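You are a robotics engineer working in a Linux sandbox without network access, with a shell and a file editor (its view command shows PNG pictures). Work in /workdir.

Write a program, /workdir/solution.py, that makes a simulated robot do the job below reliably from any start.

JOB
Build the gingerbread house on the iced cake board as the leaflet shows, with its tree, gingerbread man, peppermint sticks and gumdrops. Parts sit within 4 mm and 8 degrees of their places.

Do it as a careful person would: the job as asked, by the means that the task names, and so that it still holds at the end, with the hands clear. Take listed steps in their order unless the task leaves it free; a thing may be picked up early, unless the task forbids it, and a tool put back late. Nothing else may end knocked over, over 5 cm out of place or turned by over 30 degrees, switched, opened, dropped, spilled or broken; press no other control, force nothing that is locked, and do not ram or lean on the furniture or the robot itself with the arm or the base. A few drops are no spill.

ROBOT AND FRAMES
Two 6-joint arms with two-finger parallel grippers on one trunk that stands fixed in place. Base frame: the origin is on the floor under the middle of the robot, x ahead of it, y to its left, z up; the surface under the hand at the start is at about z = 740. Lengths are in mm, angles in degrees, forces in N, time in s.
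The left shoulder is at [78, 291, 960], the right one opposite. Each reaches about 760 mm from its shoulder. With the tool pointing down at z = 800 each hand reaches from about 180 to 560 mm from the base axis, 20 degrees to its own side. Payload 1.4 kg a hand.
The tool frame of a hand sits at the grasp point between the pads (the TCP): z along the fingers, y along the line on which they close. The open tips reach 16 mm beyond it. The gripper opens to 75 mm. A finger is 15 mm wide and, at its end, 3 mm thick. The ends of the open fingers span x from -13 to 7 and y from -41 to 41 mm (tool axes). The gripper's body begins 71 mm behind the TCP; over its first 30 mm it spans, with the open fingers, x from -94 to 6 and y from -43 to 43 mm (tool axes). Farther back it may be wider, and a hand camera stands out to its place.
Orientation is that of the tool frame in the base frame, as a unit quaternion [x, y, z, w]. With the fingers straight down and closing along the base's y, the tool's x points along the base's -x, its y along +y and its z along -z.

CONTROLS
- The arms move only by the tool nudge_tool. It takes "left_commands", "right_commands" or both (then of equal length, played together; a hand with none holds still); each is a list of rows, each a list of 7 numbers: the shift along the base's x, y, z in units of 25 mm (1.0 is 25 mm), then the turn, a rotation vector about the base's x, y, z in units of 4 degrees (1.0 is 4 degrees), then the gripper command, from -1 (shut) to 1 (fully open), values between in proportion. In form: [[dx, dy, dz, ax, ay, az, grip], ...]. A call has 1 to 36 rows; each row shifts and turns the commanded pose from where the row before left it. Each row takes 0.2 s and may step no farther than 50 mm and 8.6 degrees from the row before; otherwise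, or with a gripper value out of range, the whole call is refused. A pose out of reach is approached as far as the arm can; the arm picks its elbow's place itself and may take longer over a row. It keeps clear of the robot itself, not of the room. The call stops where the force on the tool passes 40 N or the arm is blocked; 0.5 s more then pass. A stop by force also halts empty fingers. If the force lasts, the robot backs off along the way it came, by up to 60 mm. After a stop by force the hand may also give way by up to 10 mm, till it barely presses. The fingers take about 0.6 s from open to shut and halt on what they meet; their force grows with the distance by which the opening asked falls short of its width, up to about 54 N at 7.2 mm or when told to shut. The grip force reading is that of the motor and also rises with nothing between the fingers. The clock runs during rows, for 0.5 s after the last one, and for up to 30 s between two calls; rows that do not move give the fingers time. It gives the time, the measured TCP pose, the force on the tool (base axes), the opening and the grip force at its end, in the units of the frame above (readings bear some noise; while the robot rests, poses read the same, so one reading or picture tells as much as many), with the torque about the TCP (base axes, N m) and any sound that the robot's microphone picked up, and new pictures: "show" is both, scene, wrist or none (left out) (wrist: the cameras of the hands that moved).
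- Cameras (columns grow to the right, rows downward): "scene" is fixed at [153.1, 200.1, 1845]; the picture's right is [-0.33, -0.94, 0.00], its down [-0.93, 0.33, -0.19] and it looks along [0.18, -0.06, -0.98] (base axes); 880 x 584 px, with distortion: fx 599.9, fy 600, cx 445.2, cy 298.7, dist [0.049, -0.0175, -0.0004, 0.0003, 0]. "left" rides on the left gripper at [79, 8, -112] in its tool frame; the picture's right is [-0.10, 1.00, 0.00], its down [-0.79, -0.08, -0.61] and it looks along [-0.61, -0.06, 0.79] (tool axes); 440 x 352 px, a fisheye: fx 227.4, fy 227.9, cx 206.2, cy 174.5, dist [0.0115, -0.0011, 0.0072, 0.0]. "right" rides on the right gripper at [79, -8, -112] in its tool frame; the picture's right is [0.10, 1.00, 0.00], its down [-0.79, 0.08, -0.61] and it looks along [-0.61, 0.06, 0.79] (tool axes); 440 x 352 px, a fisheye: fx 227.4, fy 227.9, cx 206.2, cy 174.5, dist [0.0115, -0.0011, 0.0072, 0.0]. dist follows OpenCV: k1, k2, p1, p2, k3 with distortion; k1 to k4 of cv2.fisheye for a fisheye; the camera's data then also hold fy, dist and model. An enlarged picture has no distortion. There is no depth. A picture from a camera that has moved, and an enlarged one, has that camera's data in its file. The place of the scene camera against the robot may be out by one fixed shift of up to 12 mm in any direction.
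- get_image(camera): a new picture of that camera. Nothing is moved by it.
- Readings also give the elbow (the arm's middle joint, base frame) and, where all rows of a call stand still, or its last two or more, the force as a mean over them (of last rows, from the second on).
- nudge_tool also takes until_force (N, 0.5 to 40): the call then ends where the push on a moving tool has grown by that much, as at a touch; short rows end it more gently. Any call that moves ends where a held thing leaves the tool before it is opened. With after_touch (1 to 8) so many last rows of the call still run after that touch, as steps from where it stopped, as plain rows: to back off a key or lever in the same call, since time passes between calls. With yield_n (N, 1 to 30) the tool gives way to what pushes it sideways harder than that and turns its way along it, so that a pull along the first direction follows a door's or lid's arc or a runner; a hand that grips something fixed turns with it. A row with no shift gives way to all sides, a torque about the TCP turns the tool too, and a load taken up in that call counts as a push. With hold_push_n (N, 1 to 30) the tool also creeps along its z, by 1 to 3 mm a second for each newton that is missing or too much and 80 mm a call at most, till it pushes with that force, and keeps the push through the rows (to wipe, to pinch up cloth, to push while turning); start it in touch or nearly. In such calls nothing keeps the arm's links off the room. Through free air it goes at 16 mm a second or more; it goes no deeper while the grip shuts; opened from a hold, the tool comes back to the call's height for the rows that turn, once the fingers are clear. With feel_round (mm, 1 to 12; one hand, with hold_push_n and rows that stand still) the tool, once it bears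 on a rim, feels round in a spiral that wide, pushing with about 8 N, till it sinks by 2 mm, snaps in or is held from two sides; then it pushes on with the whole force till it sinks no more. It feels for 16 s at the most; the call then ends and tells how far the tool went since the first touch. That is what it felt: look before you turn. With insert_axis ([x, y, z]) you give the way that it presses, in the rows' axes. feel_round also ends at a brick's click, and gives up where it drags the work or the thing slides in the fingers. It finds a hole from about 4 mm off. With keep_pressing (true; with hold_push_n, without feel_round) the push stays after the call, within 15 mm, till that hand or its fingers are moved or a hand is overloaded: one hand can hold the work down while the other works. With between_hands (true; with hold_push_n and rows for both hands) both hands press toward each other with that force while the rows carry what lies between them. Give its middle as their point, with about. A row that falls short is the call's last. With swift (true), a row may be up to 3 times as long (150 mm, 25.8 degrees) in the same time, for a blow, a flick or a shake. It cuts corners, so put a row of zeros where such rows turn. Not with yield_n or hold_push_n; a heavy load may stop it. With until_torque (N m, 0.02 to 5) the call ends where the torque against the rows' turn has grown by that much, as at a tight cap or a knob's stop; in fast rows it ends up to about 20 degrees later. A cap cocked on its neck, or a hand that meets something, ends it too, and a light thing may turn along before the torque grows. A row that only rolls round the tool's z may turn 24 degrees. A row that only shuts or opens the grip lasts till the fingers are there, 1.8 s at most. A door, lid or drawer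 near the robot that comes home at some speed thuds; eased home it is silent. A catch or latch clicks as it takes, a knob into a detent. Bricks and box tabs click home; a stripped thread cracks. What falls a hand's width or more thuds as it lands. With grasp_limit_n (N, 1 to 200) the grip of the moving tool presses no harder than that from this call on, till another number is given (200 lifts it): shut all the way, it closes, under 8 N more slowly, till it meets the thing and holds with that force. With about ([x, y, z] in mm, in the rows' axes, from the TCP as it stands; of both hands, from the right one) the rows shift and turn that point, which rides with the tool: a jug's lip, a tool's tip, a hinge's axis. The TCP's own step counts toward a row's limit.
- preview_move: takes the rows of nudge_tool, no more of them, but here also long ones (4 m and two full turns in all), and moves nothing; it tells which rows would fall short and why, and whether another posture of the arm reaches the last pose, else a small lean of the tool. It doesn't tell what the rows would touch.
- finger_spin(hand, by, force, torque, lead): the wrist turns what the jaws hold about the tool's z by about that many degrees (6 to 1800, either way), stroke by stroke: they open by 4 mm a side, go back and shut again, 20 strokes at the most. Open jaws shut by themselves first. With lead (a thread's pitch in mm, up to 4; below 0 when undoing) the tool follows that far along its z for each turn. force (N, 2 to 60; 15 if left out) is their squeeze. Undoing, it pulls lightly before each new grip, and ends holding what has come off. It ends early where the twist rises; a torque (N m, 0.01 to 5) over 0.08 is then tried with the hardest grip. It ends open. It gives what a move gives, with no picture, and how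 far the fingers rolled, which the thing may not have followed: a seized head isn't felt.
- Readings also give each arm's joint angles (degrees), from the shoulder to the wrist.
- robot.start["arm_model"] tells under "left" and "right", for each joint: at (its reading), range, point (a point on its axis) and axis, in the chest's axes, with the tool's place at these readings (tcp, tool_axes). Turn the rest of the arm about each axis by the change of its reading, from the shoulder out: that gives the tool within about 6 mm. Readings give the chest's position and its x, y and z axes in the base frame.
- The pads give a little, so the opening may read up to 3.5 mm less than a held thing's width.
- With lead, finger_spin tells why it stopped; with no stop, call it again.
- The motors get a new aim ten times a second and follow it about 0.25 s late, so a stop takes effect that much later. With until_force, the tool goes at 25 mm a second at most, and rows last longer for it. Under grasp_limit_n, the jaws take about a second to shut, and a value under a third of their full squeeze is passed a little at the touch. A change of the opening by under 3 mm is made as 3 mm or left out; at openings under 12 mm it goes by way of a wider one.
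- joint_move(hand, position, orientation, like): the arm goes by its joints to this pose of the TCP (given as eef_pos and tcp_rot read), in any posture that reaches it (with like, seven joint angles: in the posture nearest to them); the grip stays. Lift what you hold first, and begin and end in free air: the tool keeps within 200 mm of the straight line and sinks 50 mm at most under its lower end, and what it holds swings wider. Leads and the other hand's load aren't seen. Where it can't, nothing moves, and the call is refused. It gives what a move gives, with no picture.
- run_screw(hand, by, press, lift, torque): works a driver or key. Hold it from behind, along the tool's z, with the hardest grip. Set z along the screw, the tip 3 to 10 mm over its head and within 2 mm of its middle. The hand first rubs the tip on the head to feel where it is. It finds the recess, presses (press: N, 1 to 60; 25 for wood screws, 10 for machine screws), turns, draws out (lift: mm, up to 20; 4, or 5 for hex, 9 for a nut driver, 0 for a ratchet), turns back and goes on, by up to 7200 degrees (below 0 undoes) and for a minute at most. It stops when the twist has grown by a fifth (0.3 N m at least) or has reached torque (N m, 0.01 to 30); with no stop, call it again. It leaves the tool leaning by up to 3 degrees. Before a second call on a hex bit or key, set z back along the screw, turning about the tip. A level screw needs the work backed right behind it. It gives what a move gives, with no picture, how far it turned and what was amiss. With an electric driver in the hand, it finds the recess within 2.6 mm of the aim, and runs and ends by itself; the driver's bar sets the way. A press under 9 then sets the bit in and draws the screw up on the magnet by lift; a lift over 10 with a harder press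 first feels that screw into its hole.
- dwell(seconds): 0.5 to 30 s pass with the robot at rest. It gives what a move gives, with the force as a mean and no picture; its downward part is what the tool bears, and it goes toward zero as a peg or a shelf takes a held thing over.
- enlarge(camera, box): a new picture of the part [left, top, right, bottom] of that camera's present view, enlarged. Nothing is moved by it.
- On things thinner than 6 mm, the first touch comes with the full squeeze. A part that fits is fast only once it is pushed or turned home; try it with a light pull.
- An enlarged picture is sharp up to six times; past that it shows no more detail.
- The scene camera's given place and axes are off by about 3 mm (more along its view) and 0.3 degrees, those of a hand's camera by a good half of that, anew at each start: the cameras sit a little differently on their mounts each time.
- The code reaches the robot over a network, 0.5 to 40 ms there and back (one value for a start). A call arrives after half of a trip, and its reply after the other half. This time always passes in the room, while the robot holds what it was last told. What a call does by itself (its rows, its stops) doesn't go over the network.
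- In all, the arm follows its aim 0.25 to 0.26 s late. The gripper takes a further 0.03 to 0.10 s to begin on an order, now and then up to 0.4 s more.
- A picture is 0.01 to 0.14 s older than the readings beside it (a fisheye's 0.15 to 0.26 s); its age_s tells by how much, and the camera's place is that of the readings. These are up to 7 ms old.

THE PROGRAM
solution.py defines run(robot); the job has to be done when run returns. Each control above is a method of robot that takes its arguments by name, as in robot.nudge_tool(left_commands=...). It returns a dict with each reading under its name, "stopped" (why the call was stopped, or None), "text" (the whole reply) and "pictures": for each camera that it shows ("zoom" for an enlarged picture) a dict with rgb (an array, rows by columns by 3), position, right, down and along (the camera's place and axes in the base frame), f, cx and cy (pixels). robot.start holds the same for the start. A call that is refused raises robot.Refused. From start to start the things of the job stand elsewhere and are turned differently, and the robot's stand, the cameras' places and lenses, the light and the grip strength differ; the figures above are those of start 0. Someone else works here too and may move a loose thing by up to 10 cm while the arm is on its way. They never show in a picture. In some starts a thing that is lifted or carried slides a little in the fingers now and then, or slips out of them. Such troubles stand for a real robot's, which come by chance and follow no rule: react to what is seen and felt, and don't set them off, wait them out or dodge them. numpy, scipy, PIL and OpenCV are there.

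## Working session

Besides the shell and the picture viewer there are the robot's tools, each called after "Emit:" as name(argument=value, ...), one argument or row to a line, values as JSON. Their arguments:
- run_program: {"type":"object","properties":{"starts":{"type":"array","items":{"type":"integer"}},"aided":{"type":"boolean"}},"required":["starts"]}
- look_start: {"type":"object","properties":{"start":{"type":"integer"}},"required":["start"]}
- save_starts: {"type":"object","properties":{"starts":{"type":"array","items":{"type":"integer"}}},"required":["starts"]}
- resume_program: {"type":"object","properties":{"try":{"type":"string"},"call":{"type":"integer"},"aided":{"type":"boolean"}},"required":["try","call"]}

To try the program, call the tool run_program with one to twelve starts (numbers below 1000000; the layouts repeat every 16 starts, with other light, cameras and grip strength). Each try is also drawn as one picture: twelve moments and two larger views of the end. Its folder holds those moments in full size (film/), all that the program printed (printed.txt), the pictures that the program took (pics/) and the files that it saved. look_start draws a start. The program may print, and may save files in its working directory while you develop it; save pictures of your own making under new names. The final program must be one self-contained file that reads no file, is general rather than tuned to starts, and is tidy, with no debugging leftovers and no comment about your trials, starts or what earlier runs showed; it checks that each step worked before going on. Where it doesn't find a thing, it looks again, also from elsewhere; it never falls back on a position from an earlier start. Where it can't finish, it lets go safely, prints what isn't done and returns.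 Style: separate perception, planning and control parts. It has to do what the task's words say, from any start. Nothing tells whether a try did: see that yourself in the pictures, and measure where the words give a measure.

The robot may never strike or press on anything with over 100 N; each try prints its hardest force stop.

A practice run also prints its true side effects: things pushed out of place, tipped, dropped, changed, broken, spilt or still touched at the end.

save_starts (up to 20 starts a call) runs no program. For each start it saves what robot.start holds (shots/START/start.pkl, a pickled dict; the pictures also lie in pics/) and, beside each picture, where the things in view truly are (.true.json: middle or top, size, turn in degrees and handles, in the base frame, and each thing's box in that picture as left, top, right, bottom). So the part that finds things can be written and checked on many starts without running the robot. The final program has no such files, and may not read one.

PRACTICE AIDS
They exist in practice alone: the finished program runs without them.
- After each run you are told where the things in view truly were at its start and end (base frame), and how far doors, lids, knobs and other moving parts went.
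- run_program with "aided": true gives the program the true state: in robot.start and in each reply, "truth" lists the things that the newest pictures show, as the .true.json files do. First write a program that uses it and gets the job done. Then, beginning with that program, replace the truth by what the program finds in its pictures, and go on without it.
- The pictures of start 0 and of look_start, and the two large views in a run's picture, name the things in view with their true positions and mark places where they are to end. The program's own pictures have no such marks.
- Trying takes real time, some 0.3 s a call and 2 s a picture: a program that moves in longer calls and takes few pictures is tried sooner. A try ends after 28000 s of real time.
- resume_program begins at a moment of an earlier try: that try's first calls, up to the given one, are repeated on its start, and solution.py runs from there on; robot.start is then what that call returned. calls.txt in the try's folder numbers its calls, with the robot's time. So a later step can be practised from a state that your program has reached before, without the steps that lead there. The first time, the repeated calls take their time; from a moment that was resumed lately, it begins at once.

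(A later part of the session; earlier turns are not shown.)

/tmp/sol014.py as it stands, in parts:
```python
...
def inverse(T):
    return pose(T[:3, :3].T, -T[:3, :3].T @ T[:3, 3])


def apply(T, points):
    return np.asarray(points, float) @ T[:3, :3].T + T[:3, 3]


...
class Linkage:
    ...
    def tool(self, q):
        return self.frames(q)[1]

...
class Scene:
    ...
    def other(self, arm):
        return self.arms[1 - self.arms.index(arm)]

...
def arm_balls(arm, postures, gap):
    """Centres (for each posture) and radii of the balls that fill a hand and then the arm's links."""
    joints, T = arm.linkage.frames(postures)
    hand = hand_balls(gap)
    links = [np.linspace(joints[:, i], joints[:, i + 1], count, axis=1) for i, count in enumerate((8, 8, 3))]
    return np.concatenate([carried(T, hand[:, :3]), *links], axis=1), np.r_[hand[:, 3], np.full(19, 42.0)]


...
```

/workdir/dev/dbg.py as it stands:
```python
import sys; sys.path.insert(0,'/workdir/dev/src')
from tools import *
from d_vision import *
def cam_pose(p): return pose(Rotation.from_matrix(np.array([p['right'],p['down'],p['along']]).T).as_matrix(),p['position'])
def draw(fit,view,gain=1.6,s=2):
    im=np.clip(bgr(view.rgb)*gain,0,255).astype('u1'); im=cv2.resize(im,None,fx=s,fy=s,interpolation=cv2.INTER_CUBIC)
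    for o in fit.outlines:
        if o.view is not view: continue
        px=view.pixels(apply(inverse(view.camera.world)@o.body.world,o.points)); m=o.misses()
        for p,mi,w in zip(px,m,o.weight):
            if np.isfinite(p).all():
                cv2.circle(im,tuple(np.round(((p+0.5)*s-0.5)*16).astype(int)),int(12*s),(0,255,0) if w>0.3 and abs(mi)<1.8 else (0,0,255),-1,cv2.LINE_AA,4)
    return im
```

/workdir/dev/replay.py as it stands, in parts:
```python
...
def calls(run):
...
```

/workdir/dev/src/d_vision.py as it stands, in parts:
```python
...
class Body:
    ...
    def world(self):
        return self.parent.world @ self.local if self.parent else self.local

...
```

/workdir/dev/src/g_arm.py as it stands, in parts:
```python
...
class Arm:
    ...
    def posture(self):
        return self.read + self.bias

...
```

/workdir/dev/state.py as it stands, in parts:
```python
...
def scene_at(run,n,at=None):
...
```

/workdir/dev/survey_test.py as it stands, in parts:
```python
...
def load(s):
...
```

View /tmp/v.png

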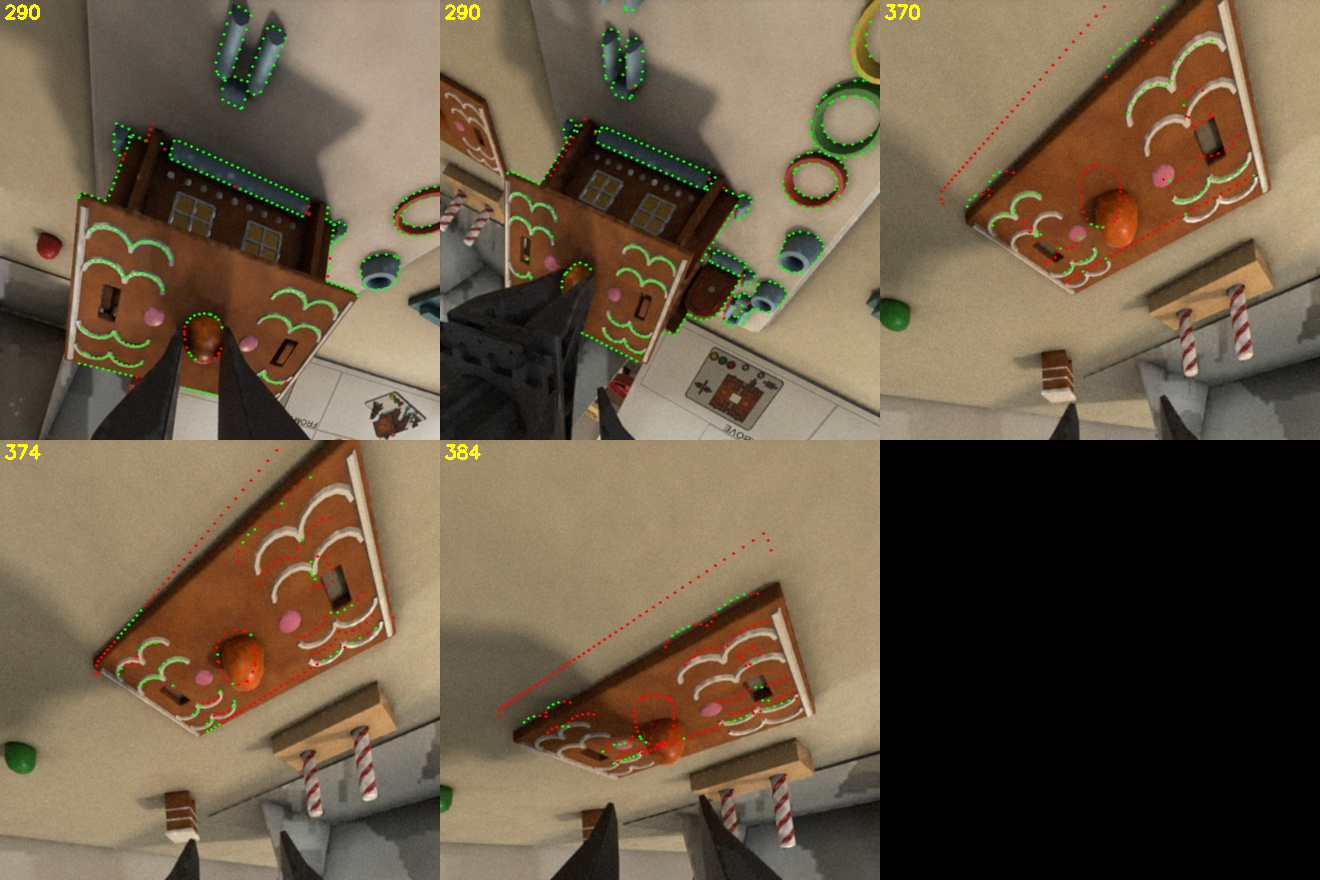

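```bash
cd /workdir/dev; cat src/d_vision.py src/e_search.py
```

```text
from c_hand import *

# ======================================================================================
# Perception: pictures, and fitting the outlines of known shapes to them
# ======================================================================================

# How far (pixels) edges are sought in the successive rounds of a fit.
NARROW, WIDE = (8, 5, 3), (24, 16, 10, 6, 3)
STEP_KERNEL = np.array([0.7, 1, 0.8, 0, -0.8, -1, -0.7]) / 2.5
LINE_KERNEL = np.array([-0.6, -0.7, -0.4, 0.2, 0.9, 1.2, 0.9, 0.2, -0.4, -0.7, -0.6]) / 2.5


class Body:
    """A frame whose pose is estimated, relative to its parent; it may carry a mesh."""

    def __init__(self, name, local, mesh=None, parent=None):
        self.name, self.local, self.mesh, self.parent = name, local, mesh, parent

    @property
    def world(self):
        return self.parent.world @ self.local if self.parent else self.local

    @property
    def position(self):
        return self.world[:3, 3]

    def chain(self):
        return [self] + (self.parent.chain() if self.parent else [])

    def attach(self, parent):
        self.local = inverse(parent.world) @ self.world if parent else self.world
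        self.parent = parent


class View:
    """One picture, as chroma, with its lens and the Body of the camera that took it."""

    def __init__(self, picture, camera):
        self.camera = camera
        self.rgb = np.asarray(picture["rgb"])
        self.size = np.array(self.rgb.shape[1::-1])
        self.f = np.array([picture["f"], picture.get("fy", picture["f"])])
        self.centre = np.array([picture["cx"], picture["cy"]])
        self.model, self.dist = picture.get("model"), picture.get("dist")
        logs = np.log(cv2.GaussianBlur(self.rgb.astype(np.float32), (0, 0), 0.8) + DARK_LEVEL)
        self.chroma = np.dstack([logs[..., 0] - logs[..., 1], logs[..., 1] - logs[..., 2], logs.mean(axis=2)])

    def fixed(self, frame=None):
        """The same picture with its camera fixed where it is now: in the world, or against a Body."""
        view = copy(self)
        view.camera = Body("camera", self.camera.world)
        view.camera.attach(frame)
        return view

    def pixels(self, points):
        """Where points in the camera's frame show; nan for those behind it."""
        xy = points[..., :2] / np.where(points[..., 2:] > 1e-3, points[..., 2:], np.nan)
        r = np.maximum(np.linalg.norm(xy, axis=-1, keepdims=True), 1e-9)
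        if self.model == "fisheye":
            angle = np.arctan(r)
            xy = xy / r * angle * np.polyval([*self.dist[::-1], 1], angle ** 2)
        return xy * self.f + self.centre

    def holds(self, pixels, border=2):
        inside = np.all((pixels > border) & (pixels < self.size - 1 - border), axis=-1)
        if self.model == "fisheye":
            inside &= np.linalg.norm(pixels - self.centre, axis=-1) < FISHEYE_RADIUS
        return inside

    def sample(self, pixels, image=None):
        grid = np.nan_to_num(pixels, nan=-9.0).astype(np.float32)
        return cv2.remap(self.chroma if image is None else image, grid, None, cv2.INTER_LINEAR,
                         borderMode=cv2.BORDER_REPLICATE)

    def ray(self, pixels):
        """The inverse of pixels, as unit rays."""
        xy = (pixels - self.centre) / self.f
        if self.model != "fisheye":
            return unit(np.concatenate([xy, np.ones_like(xy[..., :1])], axis=-1))
        angle = np.linalg.norm(xy, axis=-1, keepdims=True)
        angle /= np.polyval([*self.dist[::-1], 1], angle ** 2)
        return np.concatenate([unit(xy) * np.sin(angle), np.cos(angle)], axis=-1)


class Sight:
    """Casts rays from a camera at a set of bodies."""

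    def __init__(self, camera, bodies):
        to_camera = inverse(camera.world)
        t = np.concatenate([apply(to_camera @ b.world, b.mesh.triangles) for b in bodies])
        material = np.concatenate([b.mesh.material for b in bodies])
        owner = np.concatenate([np.full(len(b.mesh.material), i) for i, b in enumerate(bodies)])
        normal = np.cross(t[:, 1] - t[:, 0], t[:, 2] - t[:, 0])
        level = np.sum(normal * t[:, 0], axis=1)
        front = (level < -1e-6) & (t[:, :, 2].max(axis=1) > 0)
        t, self.normal, self.level = t[front], normal[front], level[front]
        self.material, self.owner = material[front], owner[front]
        self.walls = [np.cross(t[:, k], t[:, k - 1]).astype(np.float32) for k in range(3)]

    def cast(self, rays):
        """Distance, material and body index of what each unit ray meets first."""
        narrow = rays.astype(np.float32)
        hit = narrow @ self.walls[0].T >= 0
        for wall in self.walls[1:]:
            hit &= narrow @ wall.T >= 0
        ray, face = np.nonzero(hit)
        depth = self.level[face] / np.sum(self.normal[face] * rays[ray], axis=1)
        order = np.argsort(-depth)
        distance, material, owner = np.full(len(rays), 1e5), np.full(len(rays), TABLE), np.full(len(rays), -1)
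        ray, face = ray[order], face[order]
        distance[ray], material[ray], owner[ray] = depth[order], self.material[face], self.owner[face]
        return distance, material, owner


class Outline:
    """Points on the visible outline of one body in one view, and the edges found for them."""

    def __init__(self, view, body, sight, coarse):
        self.view, self.body, mesh = view, body, body.mesh
        T = inverse(view.camera.world) @ body.world
        eye = inverse(T)[:3, 3]
        self.f = min(view.f[0], np.linalg.norm(eye - mesh.ends[:, 0].mean(axis=0)) / FINEST_DETAIL)
        facing = np.sum(mesh.sides * unit(eye - mesh.ends[:, :1]), axis=2)
        edges = np.nonzero(np.where(mesh.edge_material == PIPING, facing[:, 0] > 0.25, facing[:, 0] * facing[:, 1] < 0))[0]
        a, b = apply(T, mesh.ends[edges, 0]), apply(T, mesh.ends[edges, 1])
        length = np.linalg.norm(unit(a) - unit(b), axis=1) * self.f / (7 if coarse else 5)
        marks = np.arange(0.5, length.sum())
        k = np.searchsorted(np.cumsum(length), marks)
        part = ((np.cumsum(length)[k] - marks) / length[k])[:, None]
        points = a[k] * part + b[k] * (1 - part)
        inside = view.holds(view.pixels(points), 4)
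        points, k = points[inside], k[inside]
        out = unit(np.cross(points, (b - a)[k]))
        out *= np.copysign(1, np.sum(out * (mesh.sides[edges[k]].sum(axis=1) @ T[:3, :3].T), axis=1))[:, None]
        rays, reach, pixel = unit(points), np.linalg.norm(points, axis=1), 1 / self.f
        free = sight.cast(unit(rays + 0.3 * pixel * out))[0] > reach - 1.5
        _, within, _ = sight.cast(unit(rays - 2 * pixel * out))
        _, beyond, _ = sight.cast(unit(rays + 3 * pixel * out))
        own = mesh.edge_material[edges[k]]
        step = CHROMA[own] - CHROMA[beyond]
        keep = free & np.where(own == PIPING, (within == BROWN) & (beyond == BROWN), within == own) & TRACKED[own] & (beyond != UNSURE)
        keep &= (np.linalg.norm(step, axis=1) > (LEAST_COARSE_STEP if coarse else LEAST_STEP)) & (coarse | (within != ICING))
        self.points, self.step = apply(inverse(T), points[keep]), step[keep]
        self.rays, self.out, self.is_line = rays[keep], out[keep], own[keep] == PIPING
        self.planes, self.weight = self.out, np.zeros(len(self.out))

    def search(self, reach):
        """Looks across each point, up to reach pixels, for the expected step in colour or the thin line."""
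        if not len(self.points):
            return
        pixel, width = 1 / self.f, len(LINE_KERNEL) // 2
        offsets = np.arange(-reach - width, reach + width + 1.0)
        rays = self.rays[:, None] + offsets[None, :, None] * pixel * self.out[:, None]
        along = np.cross(self.rays, self.out)[:, None] * pixel
        colour = sum(self.view.sample(self.view.pixels(rays + s * along)) for s in (-1.5, 0, 1.5)) / 3
        profile = np.einsum("ntc,nc->nt", colour, self.step / np.sum(self.step ** 2, axis=1, keepdims=True))
        drop = np.where(self.is_line[:, None], *(cv2.filter2D(profile, -1, k[None]) for k in (LINE_KERNEL, STEP_KERNEL)))
        drop, offsets = drop[:, width:-width], offsets[width:-width]
        peak = (drop[:, 1:-1] >= drop[:, :-2]) & (drop[:, 1:-1] > drop[:, 2:])
        merit = peak * np.minimum(drop[:, 1:-1], 0.6) * np.exp(-0.5 * (offsets[1:-1] / reach) ** 2)
        n, best = np.arange(len(drop)), merit.argmax(axis=1) + 1
        before, at, after = drop[n, best - 1], drop[n, best], drop[n, best + 1]
        found = offsets[best] + np.clip((before - after) / (2 * (before - 2 * at + after) - 1e-9), -0.5, 0.5)
        # Blur carries the lighter side's colour into the darker side.
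        lighter = colour[n, best + width + 3, 2] - colour[n, best + width - 3, 2]
        found += 0.59 * BLUR * self.view.f[0] ** -1 * self.f * lighter * ~self.is_line
        self.planes = self.out - (found * pixel)[:, None] * self.rays
        self.weight = np.clip((at - 0.15) / 0.25, 0, 1) * (merit[n, best - 1] > 0)

    def misses(self):
        """How far (pixels) each point lies outside the edge found for it."""
        points = apply(inverse(self.view.camera.world) @ self.body.world, self.points)
        return np.sum(self.planes * unit(points), axis=1) * self.f

    def slopes(self, frame):
        """Change of the misses with a small motion of the body in the given frame's axes."""
        camera = self.view.camera.world
        points = apply(self.body.world, self.points)
        scale = self.f / np.linalg.norm(points - camera[:3, 3], axis=1)
        normals = self.planes @ camera[:3, :3].T @ frame[:3, :3]
        return np.c_[normals, np.cross(apply(inverse(frame), points), normals)] * scale[:, None]


class Fit:
    """Adjusts the poses of the free bodies till the outlines of the watched ones match the views.

    free maps a Body to the spread (mm and degrees, in its own axes) of its present pose.
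    """

    def __init__(self, views, watched, others, free, reaches):
        self.free = list(free)
        self.start = [b.local.copy() for b in self.free]
        spread = np.concatenate([np.r_[s[:3], np.radians(s[3:])] for s in map(np.array, free.values())])
        self.prior = np.diag(1 / np.maximum(spread, 1e-6) ** 2)
        bodies = [b for b in dict.fromkeys([*watched, *others]) if b.mesh]
        for reach in reaches:
            sights = {camera: Sight(camera, bodies) for camera in {v.camera for v in views}}
            self.outlines = [Outline(v, b, sights[v.camera], reach > 6) for v in views for b in watched]
            self.outlines = [o for o in self.outlines if len(o.points)]
            for outline in self.outlines:
                outline.search(reach)
            for scale in np.maximum(np.array([0.6, 0.35, 0.2, 0.15]) * reach, 0.8):
                self._step(scale)

    def _step(self, scale):
        offset = np.concatenate([pose_twist(inverse(T) @ b.local) for T, b in zip(self.start, self.free)])
        information, pull = self.prior.copy(), self.prior @ offset
        for outline in self.outlines:
            miss = outline.misses()
            weight = outline.weight / (1 + (miss / scale) ** 2) ** 2 / EDGE_NOISE ** 2
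            slopes = np.zeros((len(miss), len(offset)))
            for i, body in enumerate(self.free):
                sign = (body in outline.body.chain()) - (body in outline.view.camera.chain())
                if sign:
                    slopes[:, 6 * i:6 * i + 6] = sign * outline.slopes(body.world)
            information += slopes.T @ (slopes * weight[:, None])
            pull += slopes.T @ (weight * miss)
        for body, change in zip(self.free, -np.linalg.solve(information, pull).reshape(-1, 6)):
            body.local = body.local @ twist_pose(change)

    def support(self, bodies, camera=None):
        """How many outline points of the bodies lie on an edge, and their share of all their points."""
        chosen = [o for o in self.outlines if o.body in bodies and camera in (None, o.view.camera)]
        good = sum(int(np.sum((o.weight > 0.3) & (np.abs(o.misses()) < 1.8))) for o in chosen)
        return good, good / max(sum(len(o.points) for o in chosen), 1)

    def closeness(self, body):
        """From 0 to 1: how closely a body's outline follows the edges."""
        merits = [o.weight / (1 + o.misses() ** 2) for o in self.outlines if o.body is body]
        return float(np.mean(np.concatenate(merits))) if merits else 0.0


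def best_fit(views, watched, others, free, schedules=(NARROW, WIDE)):
    """Fits with each schedule of reaches from the same start, and keeps the result that the views support best."""
    start, results = [b.local for b in free], []
    for reaches in schedules:
        for body, local in zip(free, start):
            body.local = local
        fit = Fit(views, watched, others, free, reaches)
        good, share = fit.support(watched)
        results.append((good * share, fit, [b.local for b in free]))
    _, fit, poses = max(results, key=lambda result: result[0])
    for body, local in zip(free, poses):
        body.local = local
    return fit
from d_vision import *

# ======================================================================================
# Perception: finding things on the table by their colours
# ======================================================================================

WORK_AREA = np.array([(140, -600), (730, 640)])
CELL, LAYER = 4.0, 8.0


class Snapshot:
    """A view, fixed in the world, with the colours of the pixels that nothing known covers."""

    def __init__(self, view, tint, known):
        self.view, self.tint, self.free = view.fixed(), tint, np.ones(view.size[::-1], np.float32)
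        self.cover(known)

    def cover(self, bodies, border=3):
        view = self.view
        coarse = np.stack(np.meshgrid(*(np.arange(2, n, 4.0) for n in view.size)), axis=-1)
        owner = Sight(view.camera, bodies).cast(view.ray(coarse.reshape(-1, 2)))[2]
        free = cv2.erode(np.float32(owner < 0).reshape(coarse.shape[:2]), np.ones((border, border)))
        self.free *= cv2.resize(free, tuple(map(int, view.size)), interpolation=cv2.INTER_NEAREST)

    def sample(self, points):
        """The colour at each point of the world, and whether it is in sight."""
        pixels = self.view.pixels(apply(inverse(self.view.camera.world), points))
        return self.view.sample(pixels) - self.tint, self.view.holds(pixels) * self.view.sample(pixels, self.free)


def table_tint(snapshots):
    """The commonest colour in the lighter half of what shows where the table is bound to be."""
    points = np.stack(np.meshgrid(np.arange(260, 500, 6.0), np.arange(-480, 560, 6.0), TABLE_Z), axis=-1)[:, :, 0]
    shown = [colour[seen > 0.5] for colour, seen in (s.sample(points) for s in snapshots) if seen.sum() > 100]
    colours = np.vstack([colour[colour[:, 2] > np.median(colour[:, 2]), :2] for colour in shown])
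    tint = np.median(colours, axis=0)
    for reach in (0.1, 0.06, 0.04):
        tint = np.median(colours[np.linalg.norm(colours - tint, axis=1) < reach], axis=0)
    return np.r_[tint, 0].astype(np.float32)


def table_outline(snapshots):
    """The half planes (a, b, c with ax + by + c < 0) round all that shows the table's colour."""
    points = np.stack(np.meshgrid(*(np.arange(a, b, 6.0) for a, b in WORK_AREA.T), TABLE_Z), axis=-1)[:, :, 0]
    votes = sum(seen * np.where(np.linalg.norm(colour[..., :2], axis=-1) < 0.08, 1, -0.7)
                for colour, seen in (s.sample(points) for s in snapshots))
    plain = cv2.morphologyEx(np.uint8(votes > 0.5), cv2.MORPH_OPEN, np.ones((7, 7)))
    return ConvexHull(points[plain > 0][:, :2]).equations


def likeness(colour, material):
    """From 0 to 1: how well colours suit a material."""
    own, colour = CHROMA[material, :2], colour[..., :2]
    along, across = colour @ own / (own @ own), colour @ (own[1], -own[0]) / (own @ own)
    width = 0.3 * np.clip(along, 0.5, 1.5)
    return np.clip(2 * along - 0.5, 0, 1) * np.clip(2.2 - 0.8 * along, 0, 1) * np.exp(-0.5 * (across / width) ** 2)


@lru_cache(maxsize=None)
def colour_marks(mesh):
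    """(material, points) for each colour that a shape shows from above, the chief one first; and points round it."""
    points, normals, materials = surface(mesh, 4.0)
    above = Sight(Body("above", shift(z=2000) @ turn(X, 180)), [Body("shape", np.eye(4), mesh)])
    rays = (points + 0.3 * normals) * (1, -1, -1) + (0, 0, 2000)
    shown = TRACKED[materials] & (normals[:, 2] > -0.3) & (above.cast(unit(rays))[0] > np.linalg.norm(rays, axis=1) - 45)
    low, high = points.min(axis=0) - 8, points.max(axis=0) + 8
    corners = np.array([(x, y, low[2] + 8) for x, y in (low[:2], (high[0], low[1]), high[:2], (low[0], high[1]))])
    around = np.linspace(corners, np.roll(corners, 1, axis=0), 10, endpoint=False).reshape(-1, 3)
    shares = np.bincount(materials[shown]) / shown.sum()
    order = np.random.default_rng(0).permutation(len(points))
    return [(m, points[order][(shown & (materials == m))[order]][:56])
            for m in np.argsort(-shares) if shares[m] > 0.04], around


class ColourField:
    """What a set of snapshots shows over an area of the table, layer by layer."""

    def __init__(self, snapshots, area, margin):
        self.snapshots, self.pad = snapshots, int(margin / CELL)
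        self.x, self.y = (np.arange(a - self.pad * CELL, b + self.pad * CELL, CELL) for a, b in np.transpose(area))
        self.layers, self.maps = {}, {}

    def _map(self, material, layer):
        """Summed likeness and the count of views, cell by cell, at one height."""
        if layer not in self.layers:
            points = np.stack(np.broadcast_arrays(self.x[:, None], self.y, TABLE_Z + layer * LAYER), axis=-1)
            self.layers[layer] = [snapshot.sample(points) for snapshot in self.snapshots]
        if (material, layer) not in self.maps:
            sums = sum(np.dstack([likeness(colour, material) * seen, seen]) for colour, seen in self.layers[layer])
            self.maps[material, layer] = cv2.GaussianBlur(np.float32(sums), (0, 0), 0.8)
        return self.maps[material, layer]

    def _share(self, material, points):
        """For a shape's origin at each cell: the mean likeness at its points."""
        rows, columns = len(self.x) - 2 * self.pad, len(self.y) - 2 * self.pad
        sums = np.zeros((rows, columns, 2), np.float32)
        for i, j, layer in np.round(points / (CELL, CELL, LAYER) + (self.pad, self.pad, 0)).astype(int):
            sums += self._map(material, layer)[i:i + rows, j:j + columns]
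        return sums[..., 0] / np.maximum(sums[..., 1], 0.6 * len(points))

    def candidates(self, mesh, height, yaws, count, allowed):
        """The best (score, pose) pairs for a shape that stands upright at that height."""
        marks, around = colour_marks(mesh)
        scores = []
        for yaw in yaws:
            T = shift(z=height - TABLE_Z) @ turn(Z, yaw)
            inside = np.prod([self._share(material, apply(T, points)) + 0.02 for material, points in marks], axis=0)
            scores.append(inside ** (1 / len(marks)) * (1 - self._share(marks[0][0], apply(T, around))))
        scores, found = np.array(scores) * allowed(self.x[self.pad:-self.pad, None], self.y[self.pad:-self.pad]), []
        for _ in range(count):
            k, i, j = np.unravel_index(scores.argmax(), scores.shape)
            found.append((float(scores[k, i, j]), shift(self.x[i + self.pad], self.y[j + self.pad], height) @ turn(Z, yaws[k])))
            alike = np.abs((np.array(yaws) - yaws[k] + 180) % 360 - 180) < 25
            scores[alike, max(i - 5, 0):i + 6, max(j - 5, 0):j + 6] = 0
        return found
```

```bash
cd /workdir/dev; cat tr.py; cat looks.py; ./py tr.py 019_start33 gable,roof,wall 255 366 | awk 'NR%3==1' | cut -c1-220 | head -24
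```

```text
"""tr.py RUN key first last: true pose of the things named key in the board's frame, call by call"""
import pickle,sys,numpy as np,glob
from b_kit import *
run=glob.glob('/workdir/runs/'+sys.argv[1])[0]; key=sys.argv[2]; a,b=map(int,sys.argv[3:5])
f=open(run+'/calls.pkl','rb'); board=None; last=None
seats=[(s.name,s.places[0]) for g in leaflet() for s in g]
while True:
    try: n,name,args,r=pickle.load(f)
    except EOFError: break
    t=r.get('truth')
    if not t: continue
    t=t['things'] if isinstance(t,dict) else t
    board=next((x for x in t if 'board' in x['name']),board)
    if not a<=n<=b: continue
    B=inverse(shift(*board['centre'][:2],750)@turn(Z,board['yaw'])); out=[]
    for x in t:
        if any(k in x['name'] for k in key.split(',')):
            c=apply(B,x['centre'])
            if np.abs(c[:2]).max()>135: continue
            k=x['name'].split()[-1] if 'tree' not in x['name'] and 'door c' not in x['name'] else ('tree' if 'tree' in x['name'] else 'door')
            cands=[(nm,P) for nm,P in seats if k in nm]
            def off(nm,P):
                pts=SHAPES[nm].triangles.reshape(-1,3); return apply(inverse(P),c)-(pts.min(0)+pts.max(0))/2
            nm,P=min(cands,key=lambda s:np.linalg.norm(off(*s)))
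            out.append(f"{nm} {np.round(off(nm,P),1)} yaw {(x['yaw']-board['yaw']+45)%90-45:.0f} tilt {x['tilt']}")
    if out and out!=last: print(n,name[:5],' | '.join(sorted(out))); last=out
"""the looks of a run, restored with the present models"""
from replay import *
from l_handle import *
from tools import grid,rectify,bgr
from dbg import draw
class Look:
    def __init__(s,d,calls,L):
        s.n,s.truth,s.run,s.tints=L['n'],L['truth'],d,L.get('tints'); s.bodies=[]; side=1
        for name,T,p,place in L['bodies']:
            mesh=SHAPES.get(name)
            if name=='mount': mesh=block(MOUNT_LOW,MOUNT_HIGH,HAND)
            if name.endswith(' hand'): mesh=PALM
            if name=='finger': mesh=FINGERS[side]; side=-side
            if name=='link': mesh=block((-36,-36,-30),(36,36,280),UNSURE)
            b=Body(name,T,mesh); b.kind=name; b.place=place; s.bodies.append(b)
        for b,(_,_,p,_) in zip(s.bodies,L['bodies']): b.parent=None if p is None else s.bodies[p]
        s._v=[(calls[n],c) for n,c in L['views']]; s._views=None
        s.freeb=[s.bodies[i] for i in L['free']]; s.start=L['start']; s.after=[b.local for b in s.freeb]
        pr=L['prior'].reshape(-1,6).copy(); pr[:,3:]=np.degrees(pr[:,3:]); s.free=dict(zip(s.freeb,pr))
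        s.watched=[s.bodies[i] for i in L['watched']]; s.others=[b for b in s.bodies if b.mesh]; s.board=s.bodies[0]
    @property
    def views(s):
        if s._views is None: s._views=[View(list(full(s.run,c)['pictures'].values())[0],s.bodies[k]) for c,k in s._v]
        return s._views
    def rewind(s):
        for b,T in zip(s.freeb,s.start): b.local=T
    def named(s,name): return [b for b in s.bodies if b.name==name]
def looks(run):
    d,c=calls(run); c={x[0]:x for x in c}; out={}
    with open(d+'/looks.pkl','rb') as f:
        while True:
            try: L=pickle.load(f)
            except (EOFError,pickle.UnpicklingError): break
            out[L['n']]=Look(d,c,L)
    return out
def flat(view,T,ur,vr,s=5,**k):
    """a view rectified onto the xy plane of T"""
    C=view.camera.world; z=dict(rgb=view.rgb,position=C[:3,3],right=C[:3,0],down=C[:3,1],along=C[:3,2],f=view.f[0],cx=view.centre[0],cy=view.centre[1])
    return rectify(z,T[:3,3],T[:3,0],T[:3,1],ur,vr,s,**k)
def deg(T):
    v=pose_twist(T); v[3:]=np.degrees(v[3:]); return np.round(v,1)
np.set_printoptions(suppress=True,precision=2,linewidth=200)
255 nudge doorway gable [0.6 0.8 0.5] yaw 1 tilt 1 | wall [-0.4 -0.3  0. ] yaw 0 tilt 0 | wall [-1.3 -1.   0. ] yaw 1 tilt 0 | window gable [ 0.6 -1.6 -0.5] yaw 1 tilt 0
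276 nudge doorway gable [ 0.6 -0.2 -0.5] yaw 1 tilt 0 | roof [ 1.1 -1.4 41.6] yaw -1 tilt 39 | wall [-0.4 -0.3  0. ] yaw 0 tilt 0 | wall [-1.3 -1.   0. ] yaw 1 tilt 0 | window gable [ 0.6 -1.6 -0.5] yaw 1 tilt 0
285 nudge doorway gable [ 0.6 -0.2 -0.5] yaw 1 tilt 0 | roof [ 1.  -1.4 12.4] yaw 0 tilt 38 | wall [-0.4 -0.3  0. ] yaw 0 tilt 0 | wall [-1.3 -1.   0. ] yaw 1 tilt 0 | window gable [ 0.6 -1.6 -0.5] yaw 1 tilt 0
294 nudge doorway gable [ 0.6 -0.2 -0.5] yaw 1 tilt 0 | roof [ 0.5 -2.4 14.6] yaw 0 tilt 37 | wall [-0.4 -0.3  0. ] yaw 1 tilt 0 | wall [-1.3 -1.   0. ] yaw 1 tilt 0 | window gable [-0.4 -1.6 -0.5] yaw 1 tilt 0
303 nudge doorway gable [ 0.6 -0.2 -0.5] yaw 1 tilt 0 | roof [ 0.4 -0.4 13.2] yaw 3 tilt 35 | wall [-0.4 -0.3  0. ] yaw 1 tilt 0 | wall [-1.3 -1.   0. ] yaw 1 tilt 0 | window gable [-1.4 -1.6 -0.5] yaw 1 tilt 0
312 nudge doorway gable [ 0.6  0.8 -0.5] yaw 1 tilt 1 | roof [ 0.7 -0.4  4.6] yaw 2 tilt 35 | wall [-0.3  0.7  0. ] yaw 1 tilt 1 | wall [-1.3 -1.   0. ] yaw 1 tilt 0 | window gable [-2.4 -1.6 -0.5] yaw 1 tilt 1
318 nudge doorway gable [ 0.6 -0.2 -0.5] yaw 1 tilt 0 | roof [ 1.8 -2.4 13. ] yaw 1 tilt 37 | wall [-0.4 -0.3  0. ] yaw 1 tilt 0 | wall [-1.3 -1.   0. ] yaw 1 tilt 0 | window gable [-1.4 -1.6 -0.5] yaw 1 tilt 0
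324 nudge doorway gable [ 0.6 -0.2 -0.5] yaw 1 tilt 0 | roof [-1.7 -2.4 14.2] yaw 0 tilt 38 | wall [-0.4 -0.3  0. ] yaw 1 tilt 0 | wall [-1.3 -1.   0. ] yaw 1 tilt 0 | window gable [-1.4 -1.6 -0.5] yaw 1 tilt 0
333 nudge doorway gable [ 0.6  0.8 -0.5] yaw 1 tilt 1 | roof [ 0.1 -0.4  5.4] yaw 1 tilt 36 | wall [-0.3  0.7  0. ] yaw 1 tilt 1 | wall [-1.3 -1.   0. ] yaw 1 tilt 0 | window gable [-2.4 -1.6 -0.5] yaw 1 tilt 1
342 nudge doorway gable [ 0.6 -0.2 -0.5] yaw 1 tilt 0 | roof [-0.6 -1.4 11.2] yaw 1 tilt 38 | wall [-0.4 -0.3  0. ] yaw 1 tilt 0 | wall [-1.3 -1.   0. ] yaw 1 tilt 0 | window gable [-1.4 -1.6 -0.5] yaw 1 tilt 0
351 nudge doorway gable [-0.4 -0.2 -0.5] yaw 1 tilt 0 | roof [-1.2 -0.4 12. ] yaw 2 tilt 34 | wall [-0.4 -0.3  0. ] yaw 1 tilt 0 | wall [-1.3 -1.   0. ] yaw 1 tilt 0 | window gable [-1.4 -1.6 -0.5] yaw 1 tilt 0
360 nudge doorway gable [-2.8  0.4 -0.5] yaw -1 tilt 1 | roof [-1.6 -3.6  1.5] yaw -1 tilt 38 | wall [-0.1 -0.4  0. ] yaw 0 tilt 0 | wall [0.4 1.3 0. ] yaw 0 tilt 2 | window gable [-2.1 -1.  -1.5] yaw 0 tilt 1
```

```bash
cd /workdir; python3 -c "
import json
t=json.load(open('shots/0/pics/000_scene.true.json')) if __import__('os').path.exists('shots/0/pics/000_scene.true.json') else None
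print(str(t)[:2500])"; ls shots/0 shots/0/pics
```

```text
{'time_s': 0.0, 'things': [{'name': 'iced cake board', 'centre': [421.0, 13.0, 752.0], 'size': [270.0, 210.0, 24.0], 'yaw': 173.0, 'tilt': 0, 'foot_top_z': [740.0, 764.0], 'box': [449, 172, 565, 329]}, {'name': 'gingerbread wall', 'centre': [360.0, 250.0, 779.0], 'size': [124.0, 6.0, 62.0], 'yaw': -95.0, 'tilt': 0, 'foot_top_z': [748.0, 810.0], 'box': [345, 313, 382, 330]}, {'name': 'doorway gable', 'centre': [463.0, 241.0, 801.0], 'size': [114.0, 6.0, 107.0], 'yaw': -95.0, 'tilt': 0, 'foot_top_z': [748.0, 855.0], 'box': [335, 249, 382, 275]}, {'name': 'tree half', 'centre': [487.0, 419.0, 789.0], 'size': [62.0, 6.0, 82.0], 'yaw': -97.0, 'tilt': 0, 'foot_top_z': [748.0, 830.0], 'box': [255, 272, 291, 290]}, {'name': 'gingerbread roof', 'centre': [351.0, -426.0, 752.0], 'size': [82.0, 132.0, 25.0], 'yaw': -160.0, 'tilt': 0, 'foot_top_z': [740.0, 765.0], 'box': [684, 170, 767, 245]}, {'name': 'gingerbread wall', 'centre': [411.0, 246.0, 779.0], 'size': [124.0, 6.0, 62.0], 'yaw': -95.0, 'tilt': 0, 'foot_top_z': [748.0, 810.0], 'box': [338, 283, 382, 302]}, {'name': 'window gable', 'centre': [515.0, 237.0, 801.0], 'size': [114.0, 6.0, 107.0], 'yaw': -95.0, 'tilt': 0, 'foot_top_z': [748.0, 855.0], 'box': [328, 219, 387, 249]}, {'name': 'tree half', 'centre': [539.0, 412.0, 789.0], 'size': [62.0, 6.0, 82.0], 'yaw': -97.0, 'tilt': 0, 'foot_top_z': [748.0, 830.0], 'box': [251, 244, 286, 263]}, {'name': 'gingerbread roof', 'centre': [395.0, -206.0, 752.0], 'size': [82.0, 132.0, 25.0], 'yaw': 1.0, 'tilt': 0, 'foot_top_z': [740.0, 765.0], 'box': [567, 193, 649, 255]}, {'name': 'gingerbread door cookie', 'centre': [384.0, 432.0, 773.0], 'size': [30.0, 6.0, 50.0], 'yaw': -97.0, 'tilt': 0, 'foot_top_z': [748.0, 798.0], 'box':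 [270, 334, 292, 344]}, {'name': 'gingerbread man', 'centre': [436.0, 426.0, 778.0], 'size': [45.0, 6.0, 60.0], 'yaw': -97.0, 'tilt': 0, 'foot_top_z': [748.0, 808.0], 'box': [262, 304, 289, 316]}, {'name': 'gingerbread chimney', 'centre': [479.0, -453.0, 763.0], 'size': [36.0, 30.0, 47.0], 'yaw': -34.0, 'tilt': 0, 'foot_top_z': [740.0, 787.0], 'box': [702, 123, 730, 153]}, {'name': 'peppermint stick', 'centre': [478.0, -202.0, 775.0], 'size': [10.0, 10.0, 62.0], 'yaw': -91.0, 'tilt': 0, 'foot_top_z': [744.0, 806.0], 'box': [588, 170, 599, 186]}, {'name': 'peppermint stick', 'centre': [478.0, -242.0, 775.0], 'size': [10.0, 10.0, 62.0], 'yaw': -91.0, 'tilt': 0, 'foot_top_z': [744.0, 806.0], 'box': [607, 163, 621, 180]}, {'name': 'red gumdrop', 'centre
shots/0:
pics
start.pkl

shots/0/pics:
000_left.json
000_left.png
000_left.true.json
000_right.json
000_right.png
000_right.true.json
000_scene.json
000_scene.png
000_scene.true.json
```

```bash
cd /workdir/dev; for s in 36 42; do echo == $s; grep -A12 INTERR ../runs/019_start$s/log.txt | grep -v "^    [~^]" | cut -c1-420; grep -B6 INTERR ../runs/019_start$s/log.txt | head -6 | cut -c1-170; grep ", in " ../runs/019_start$s/log.txt | awk '{print $NF}' | tr '\n' ' '; done; cat state.py
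```

```text
== 36
[302 606s] INTERRUPTED left None (left hand out of reach, approached as far as the arm can: row 8 (row 8: the arm would meet the other arm; short by 22.0 mm and 5.0 degrees))
Traceback (most recent call last):
  File "solution.py", line 1967, in run
    try: _run(_ROBOT)
         ~~~~^^^^^^^^
  File "solution.py", line 1844, in run
    steps.remove(build(scene, steps))
                 ~~~~~^^^^^^^^^^^^^^
  File "solution.py", line 1960, in build
    checkpoint(scene); return _build(scene, steps)
                              ~~~~~~^^^^^^^^^^^^^^
  File "solution.py", line 1834, in build
    Setting(scene, transfer).carry_out()
[294 573s]   hover 10.00 [-0.3 -0.8 1.1] [0.1 -0.5 0.0]
[296 575s]   look roof (137,0.94) (137,0.94) hand [-0.2 0.2 0.1] thing [-0.0 -0.0] 0.10
[296 575s]   down [0.7 0.0 0.2]
[297 578s]   gripped 18.50 15.10
[298 580s]   lifted 18.50 14.40
[299 580s]   in hand (195,0.89) [0.1 0.1 0.5 -0.2 0.7 0.2]
run run build build carry_out approach travel_to_any settle follow _send == 42
[178 361s] INTERRUPTED right None (right hand out of reach, approached as far as the arm can: row 4 (row 4: the arm would meet the other arm; short by 28.0 mm and 0.0 degrees))
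Traceback (most recent call last):
  File "solution.py", line 1967, in run
    try: _run(_ROBOT)
         ~~~~^^^^^^^^
  File "solution.py", line 1844, in run
    steps.remove(build(scene, steps))
                 ~~~~~^^^^^^^^^^^^^^
  File "solution.py", line 1960, in build
    checkpoint(scene); return _build(scene, steps)
                              ~~~~~~^^^^^^^^^^^^^^
  File "solution.py", line 1834, in build
    Setting(scene, transfer).carry_out()
[171 339s]   hover 10.00 [0.3 0.1 1.3] [0.0 0.3 -0.0]
[173 341s]   look window gable (343,0.87) (92,0.81) hand [0.2 -0.6 -0.2] thing [-0.0 -0.1] -0.00
[173 341s]   down [-0.2 -1.7 -2.9]
[174 344s]   gripped 4.50 18.80
[175 346s]   lifted 4.50 18.70
[176 346s]   in hand (87,0.78) [-0.5 0.1 -0.0 0.4 0.4 -0.6]
run run build build carry_out approach travel_to_any settle follow _send """offline scene from a saved state"""
from replay import *
import builtins; builtins.log=lambda *a: print(*a); builtins.show=lambda *a: None
from l_handle import *
np.set_printoptions(suppress=True,precision=1,linewidth=200)
def scene_at(run,n,at=None):
    d,c=calls(run); st=pickle.load(open(f'{d}/state_{n}.pkl','rb')); c={x[0]:x for x in c}
    class R: start=st['start']
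    S=Scene([Arm(R,h) for h in ('left','right')])
    S.things=[Body(nm,T,SHAPES[nm]) for nm,T,p,_ in st['things']]; S.board=S.things[0]; S.unseen=[]; S.far_edge=st['far']; S.table,S.mount.local=st['table'],st['mount']; S.__dict__.update(st['extra'])
    for b,(nm,T,p,place) in zip(S.things,st['things']):
        b.parent=None if p is None else S.things[p]
        if place is not None: S.places[b]=place
    k=at or n
    while 'left_eef_pos' not in c[k][3]: k-=1
    for a,s in zip(S.arms,st['arms']):
        a.aim,a.offsets,a.bias,a.lag,a.opening,a.camera.local,S.tints[a]=s; a._note(c[k][3])
    return S
def why(space,q,gap,load=None):
    space.clearance(q,gap,load); return [np.round(f.min(axis=1),0) for f in space.found]
```

```bash
cd /workdir/dev; cat > /tmp/a.py <<'E'
from state import *
for run,st,n,i in (('019_start36',None,302,0),('019_start42',None,178,1)):
    d,c=calls(run); st=max(int(f.split('_')[-1][:-4]) for f in glob.glob(d+'/state_*.pkl'))
    S=scene_at(run,st,n); arm=S.arms[i]; o=S.other(arm)
    print(run,[np.degrees(a.read) for a in S.arms],[a.tool.world[:3,3] for a in S.arms])
    A,ra=arm_balls(arm,arm.read[None],arm.gap); B,rb=arm_balls(o,o.read[None],o.gap)
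    D=np.linalg.norm(A[0][:,None]-B[0][None],axis=2)-ra[:,None]-rb[None]
    k=np.unravel_index(D.argmin(),D.shape); print('read gap',D.min(),k,len(ra),ra[k[0]],rb[k[1]],apply(inverse(arm.linkage.tool(arm.read)),A[0][k[0]]),apply(inverse(o.linkage.tool(o.read)),B[0][k[1]]))
    A,ra=arm_balls(arm,arm.posture[None],arm.gap); B,rb=arm_balls(o,o.posture[None],o.gap)
    D=np.linalg.norm(A[0][:,None]-B[0][None],axis=2)-ra[:,None]-rb[None]; print('true gap',D.min())
E
./py /tmp/a.py
```

```text
019_start36 [array([ 41.3, -57.7, 131.8,  64.4, 102.7,  40. ]), array([ 77.4,  29.1,  90.8,  54.3, 120.6,  50.3])] [array([ 171.2,  207.8, 1015. ]), array([201.4,  47.8, 879.4])]
read gap 57.81938095243868 (np.int64(80), np.int64(160)) 196 2.0 19.0 [ 5.  -9.4 14. ] [-80.  26. -79.]
true gap 66.28446296936569
019_start42 [array([ 43.5,  25.2,  83.5,  70.4,  93.9, -48.1]), array([ 22.4,  40.6,  58.2,  61.6,  44.4, -64.9])] [array([350.3,  90.9, 932.7]), array([490.7, -20.8, 966.4])]
read gap 47.792797817813394 (np.int64(62), np.int64(160)) 196 9.5 19.0 [-48.5  47.  -39. ] [-80.  26. -79.]
true gap 45.831742054607474
```

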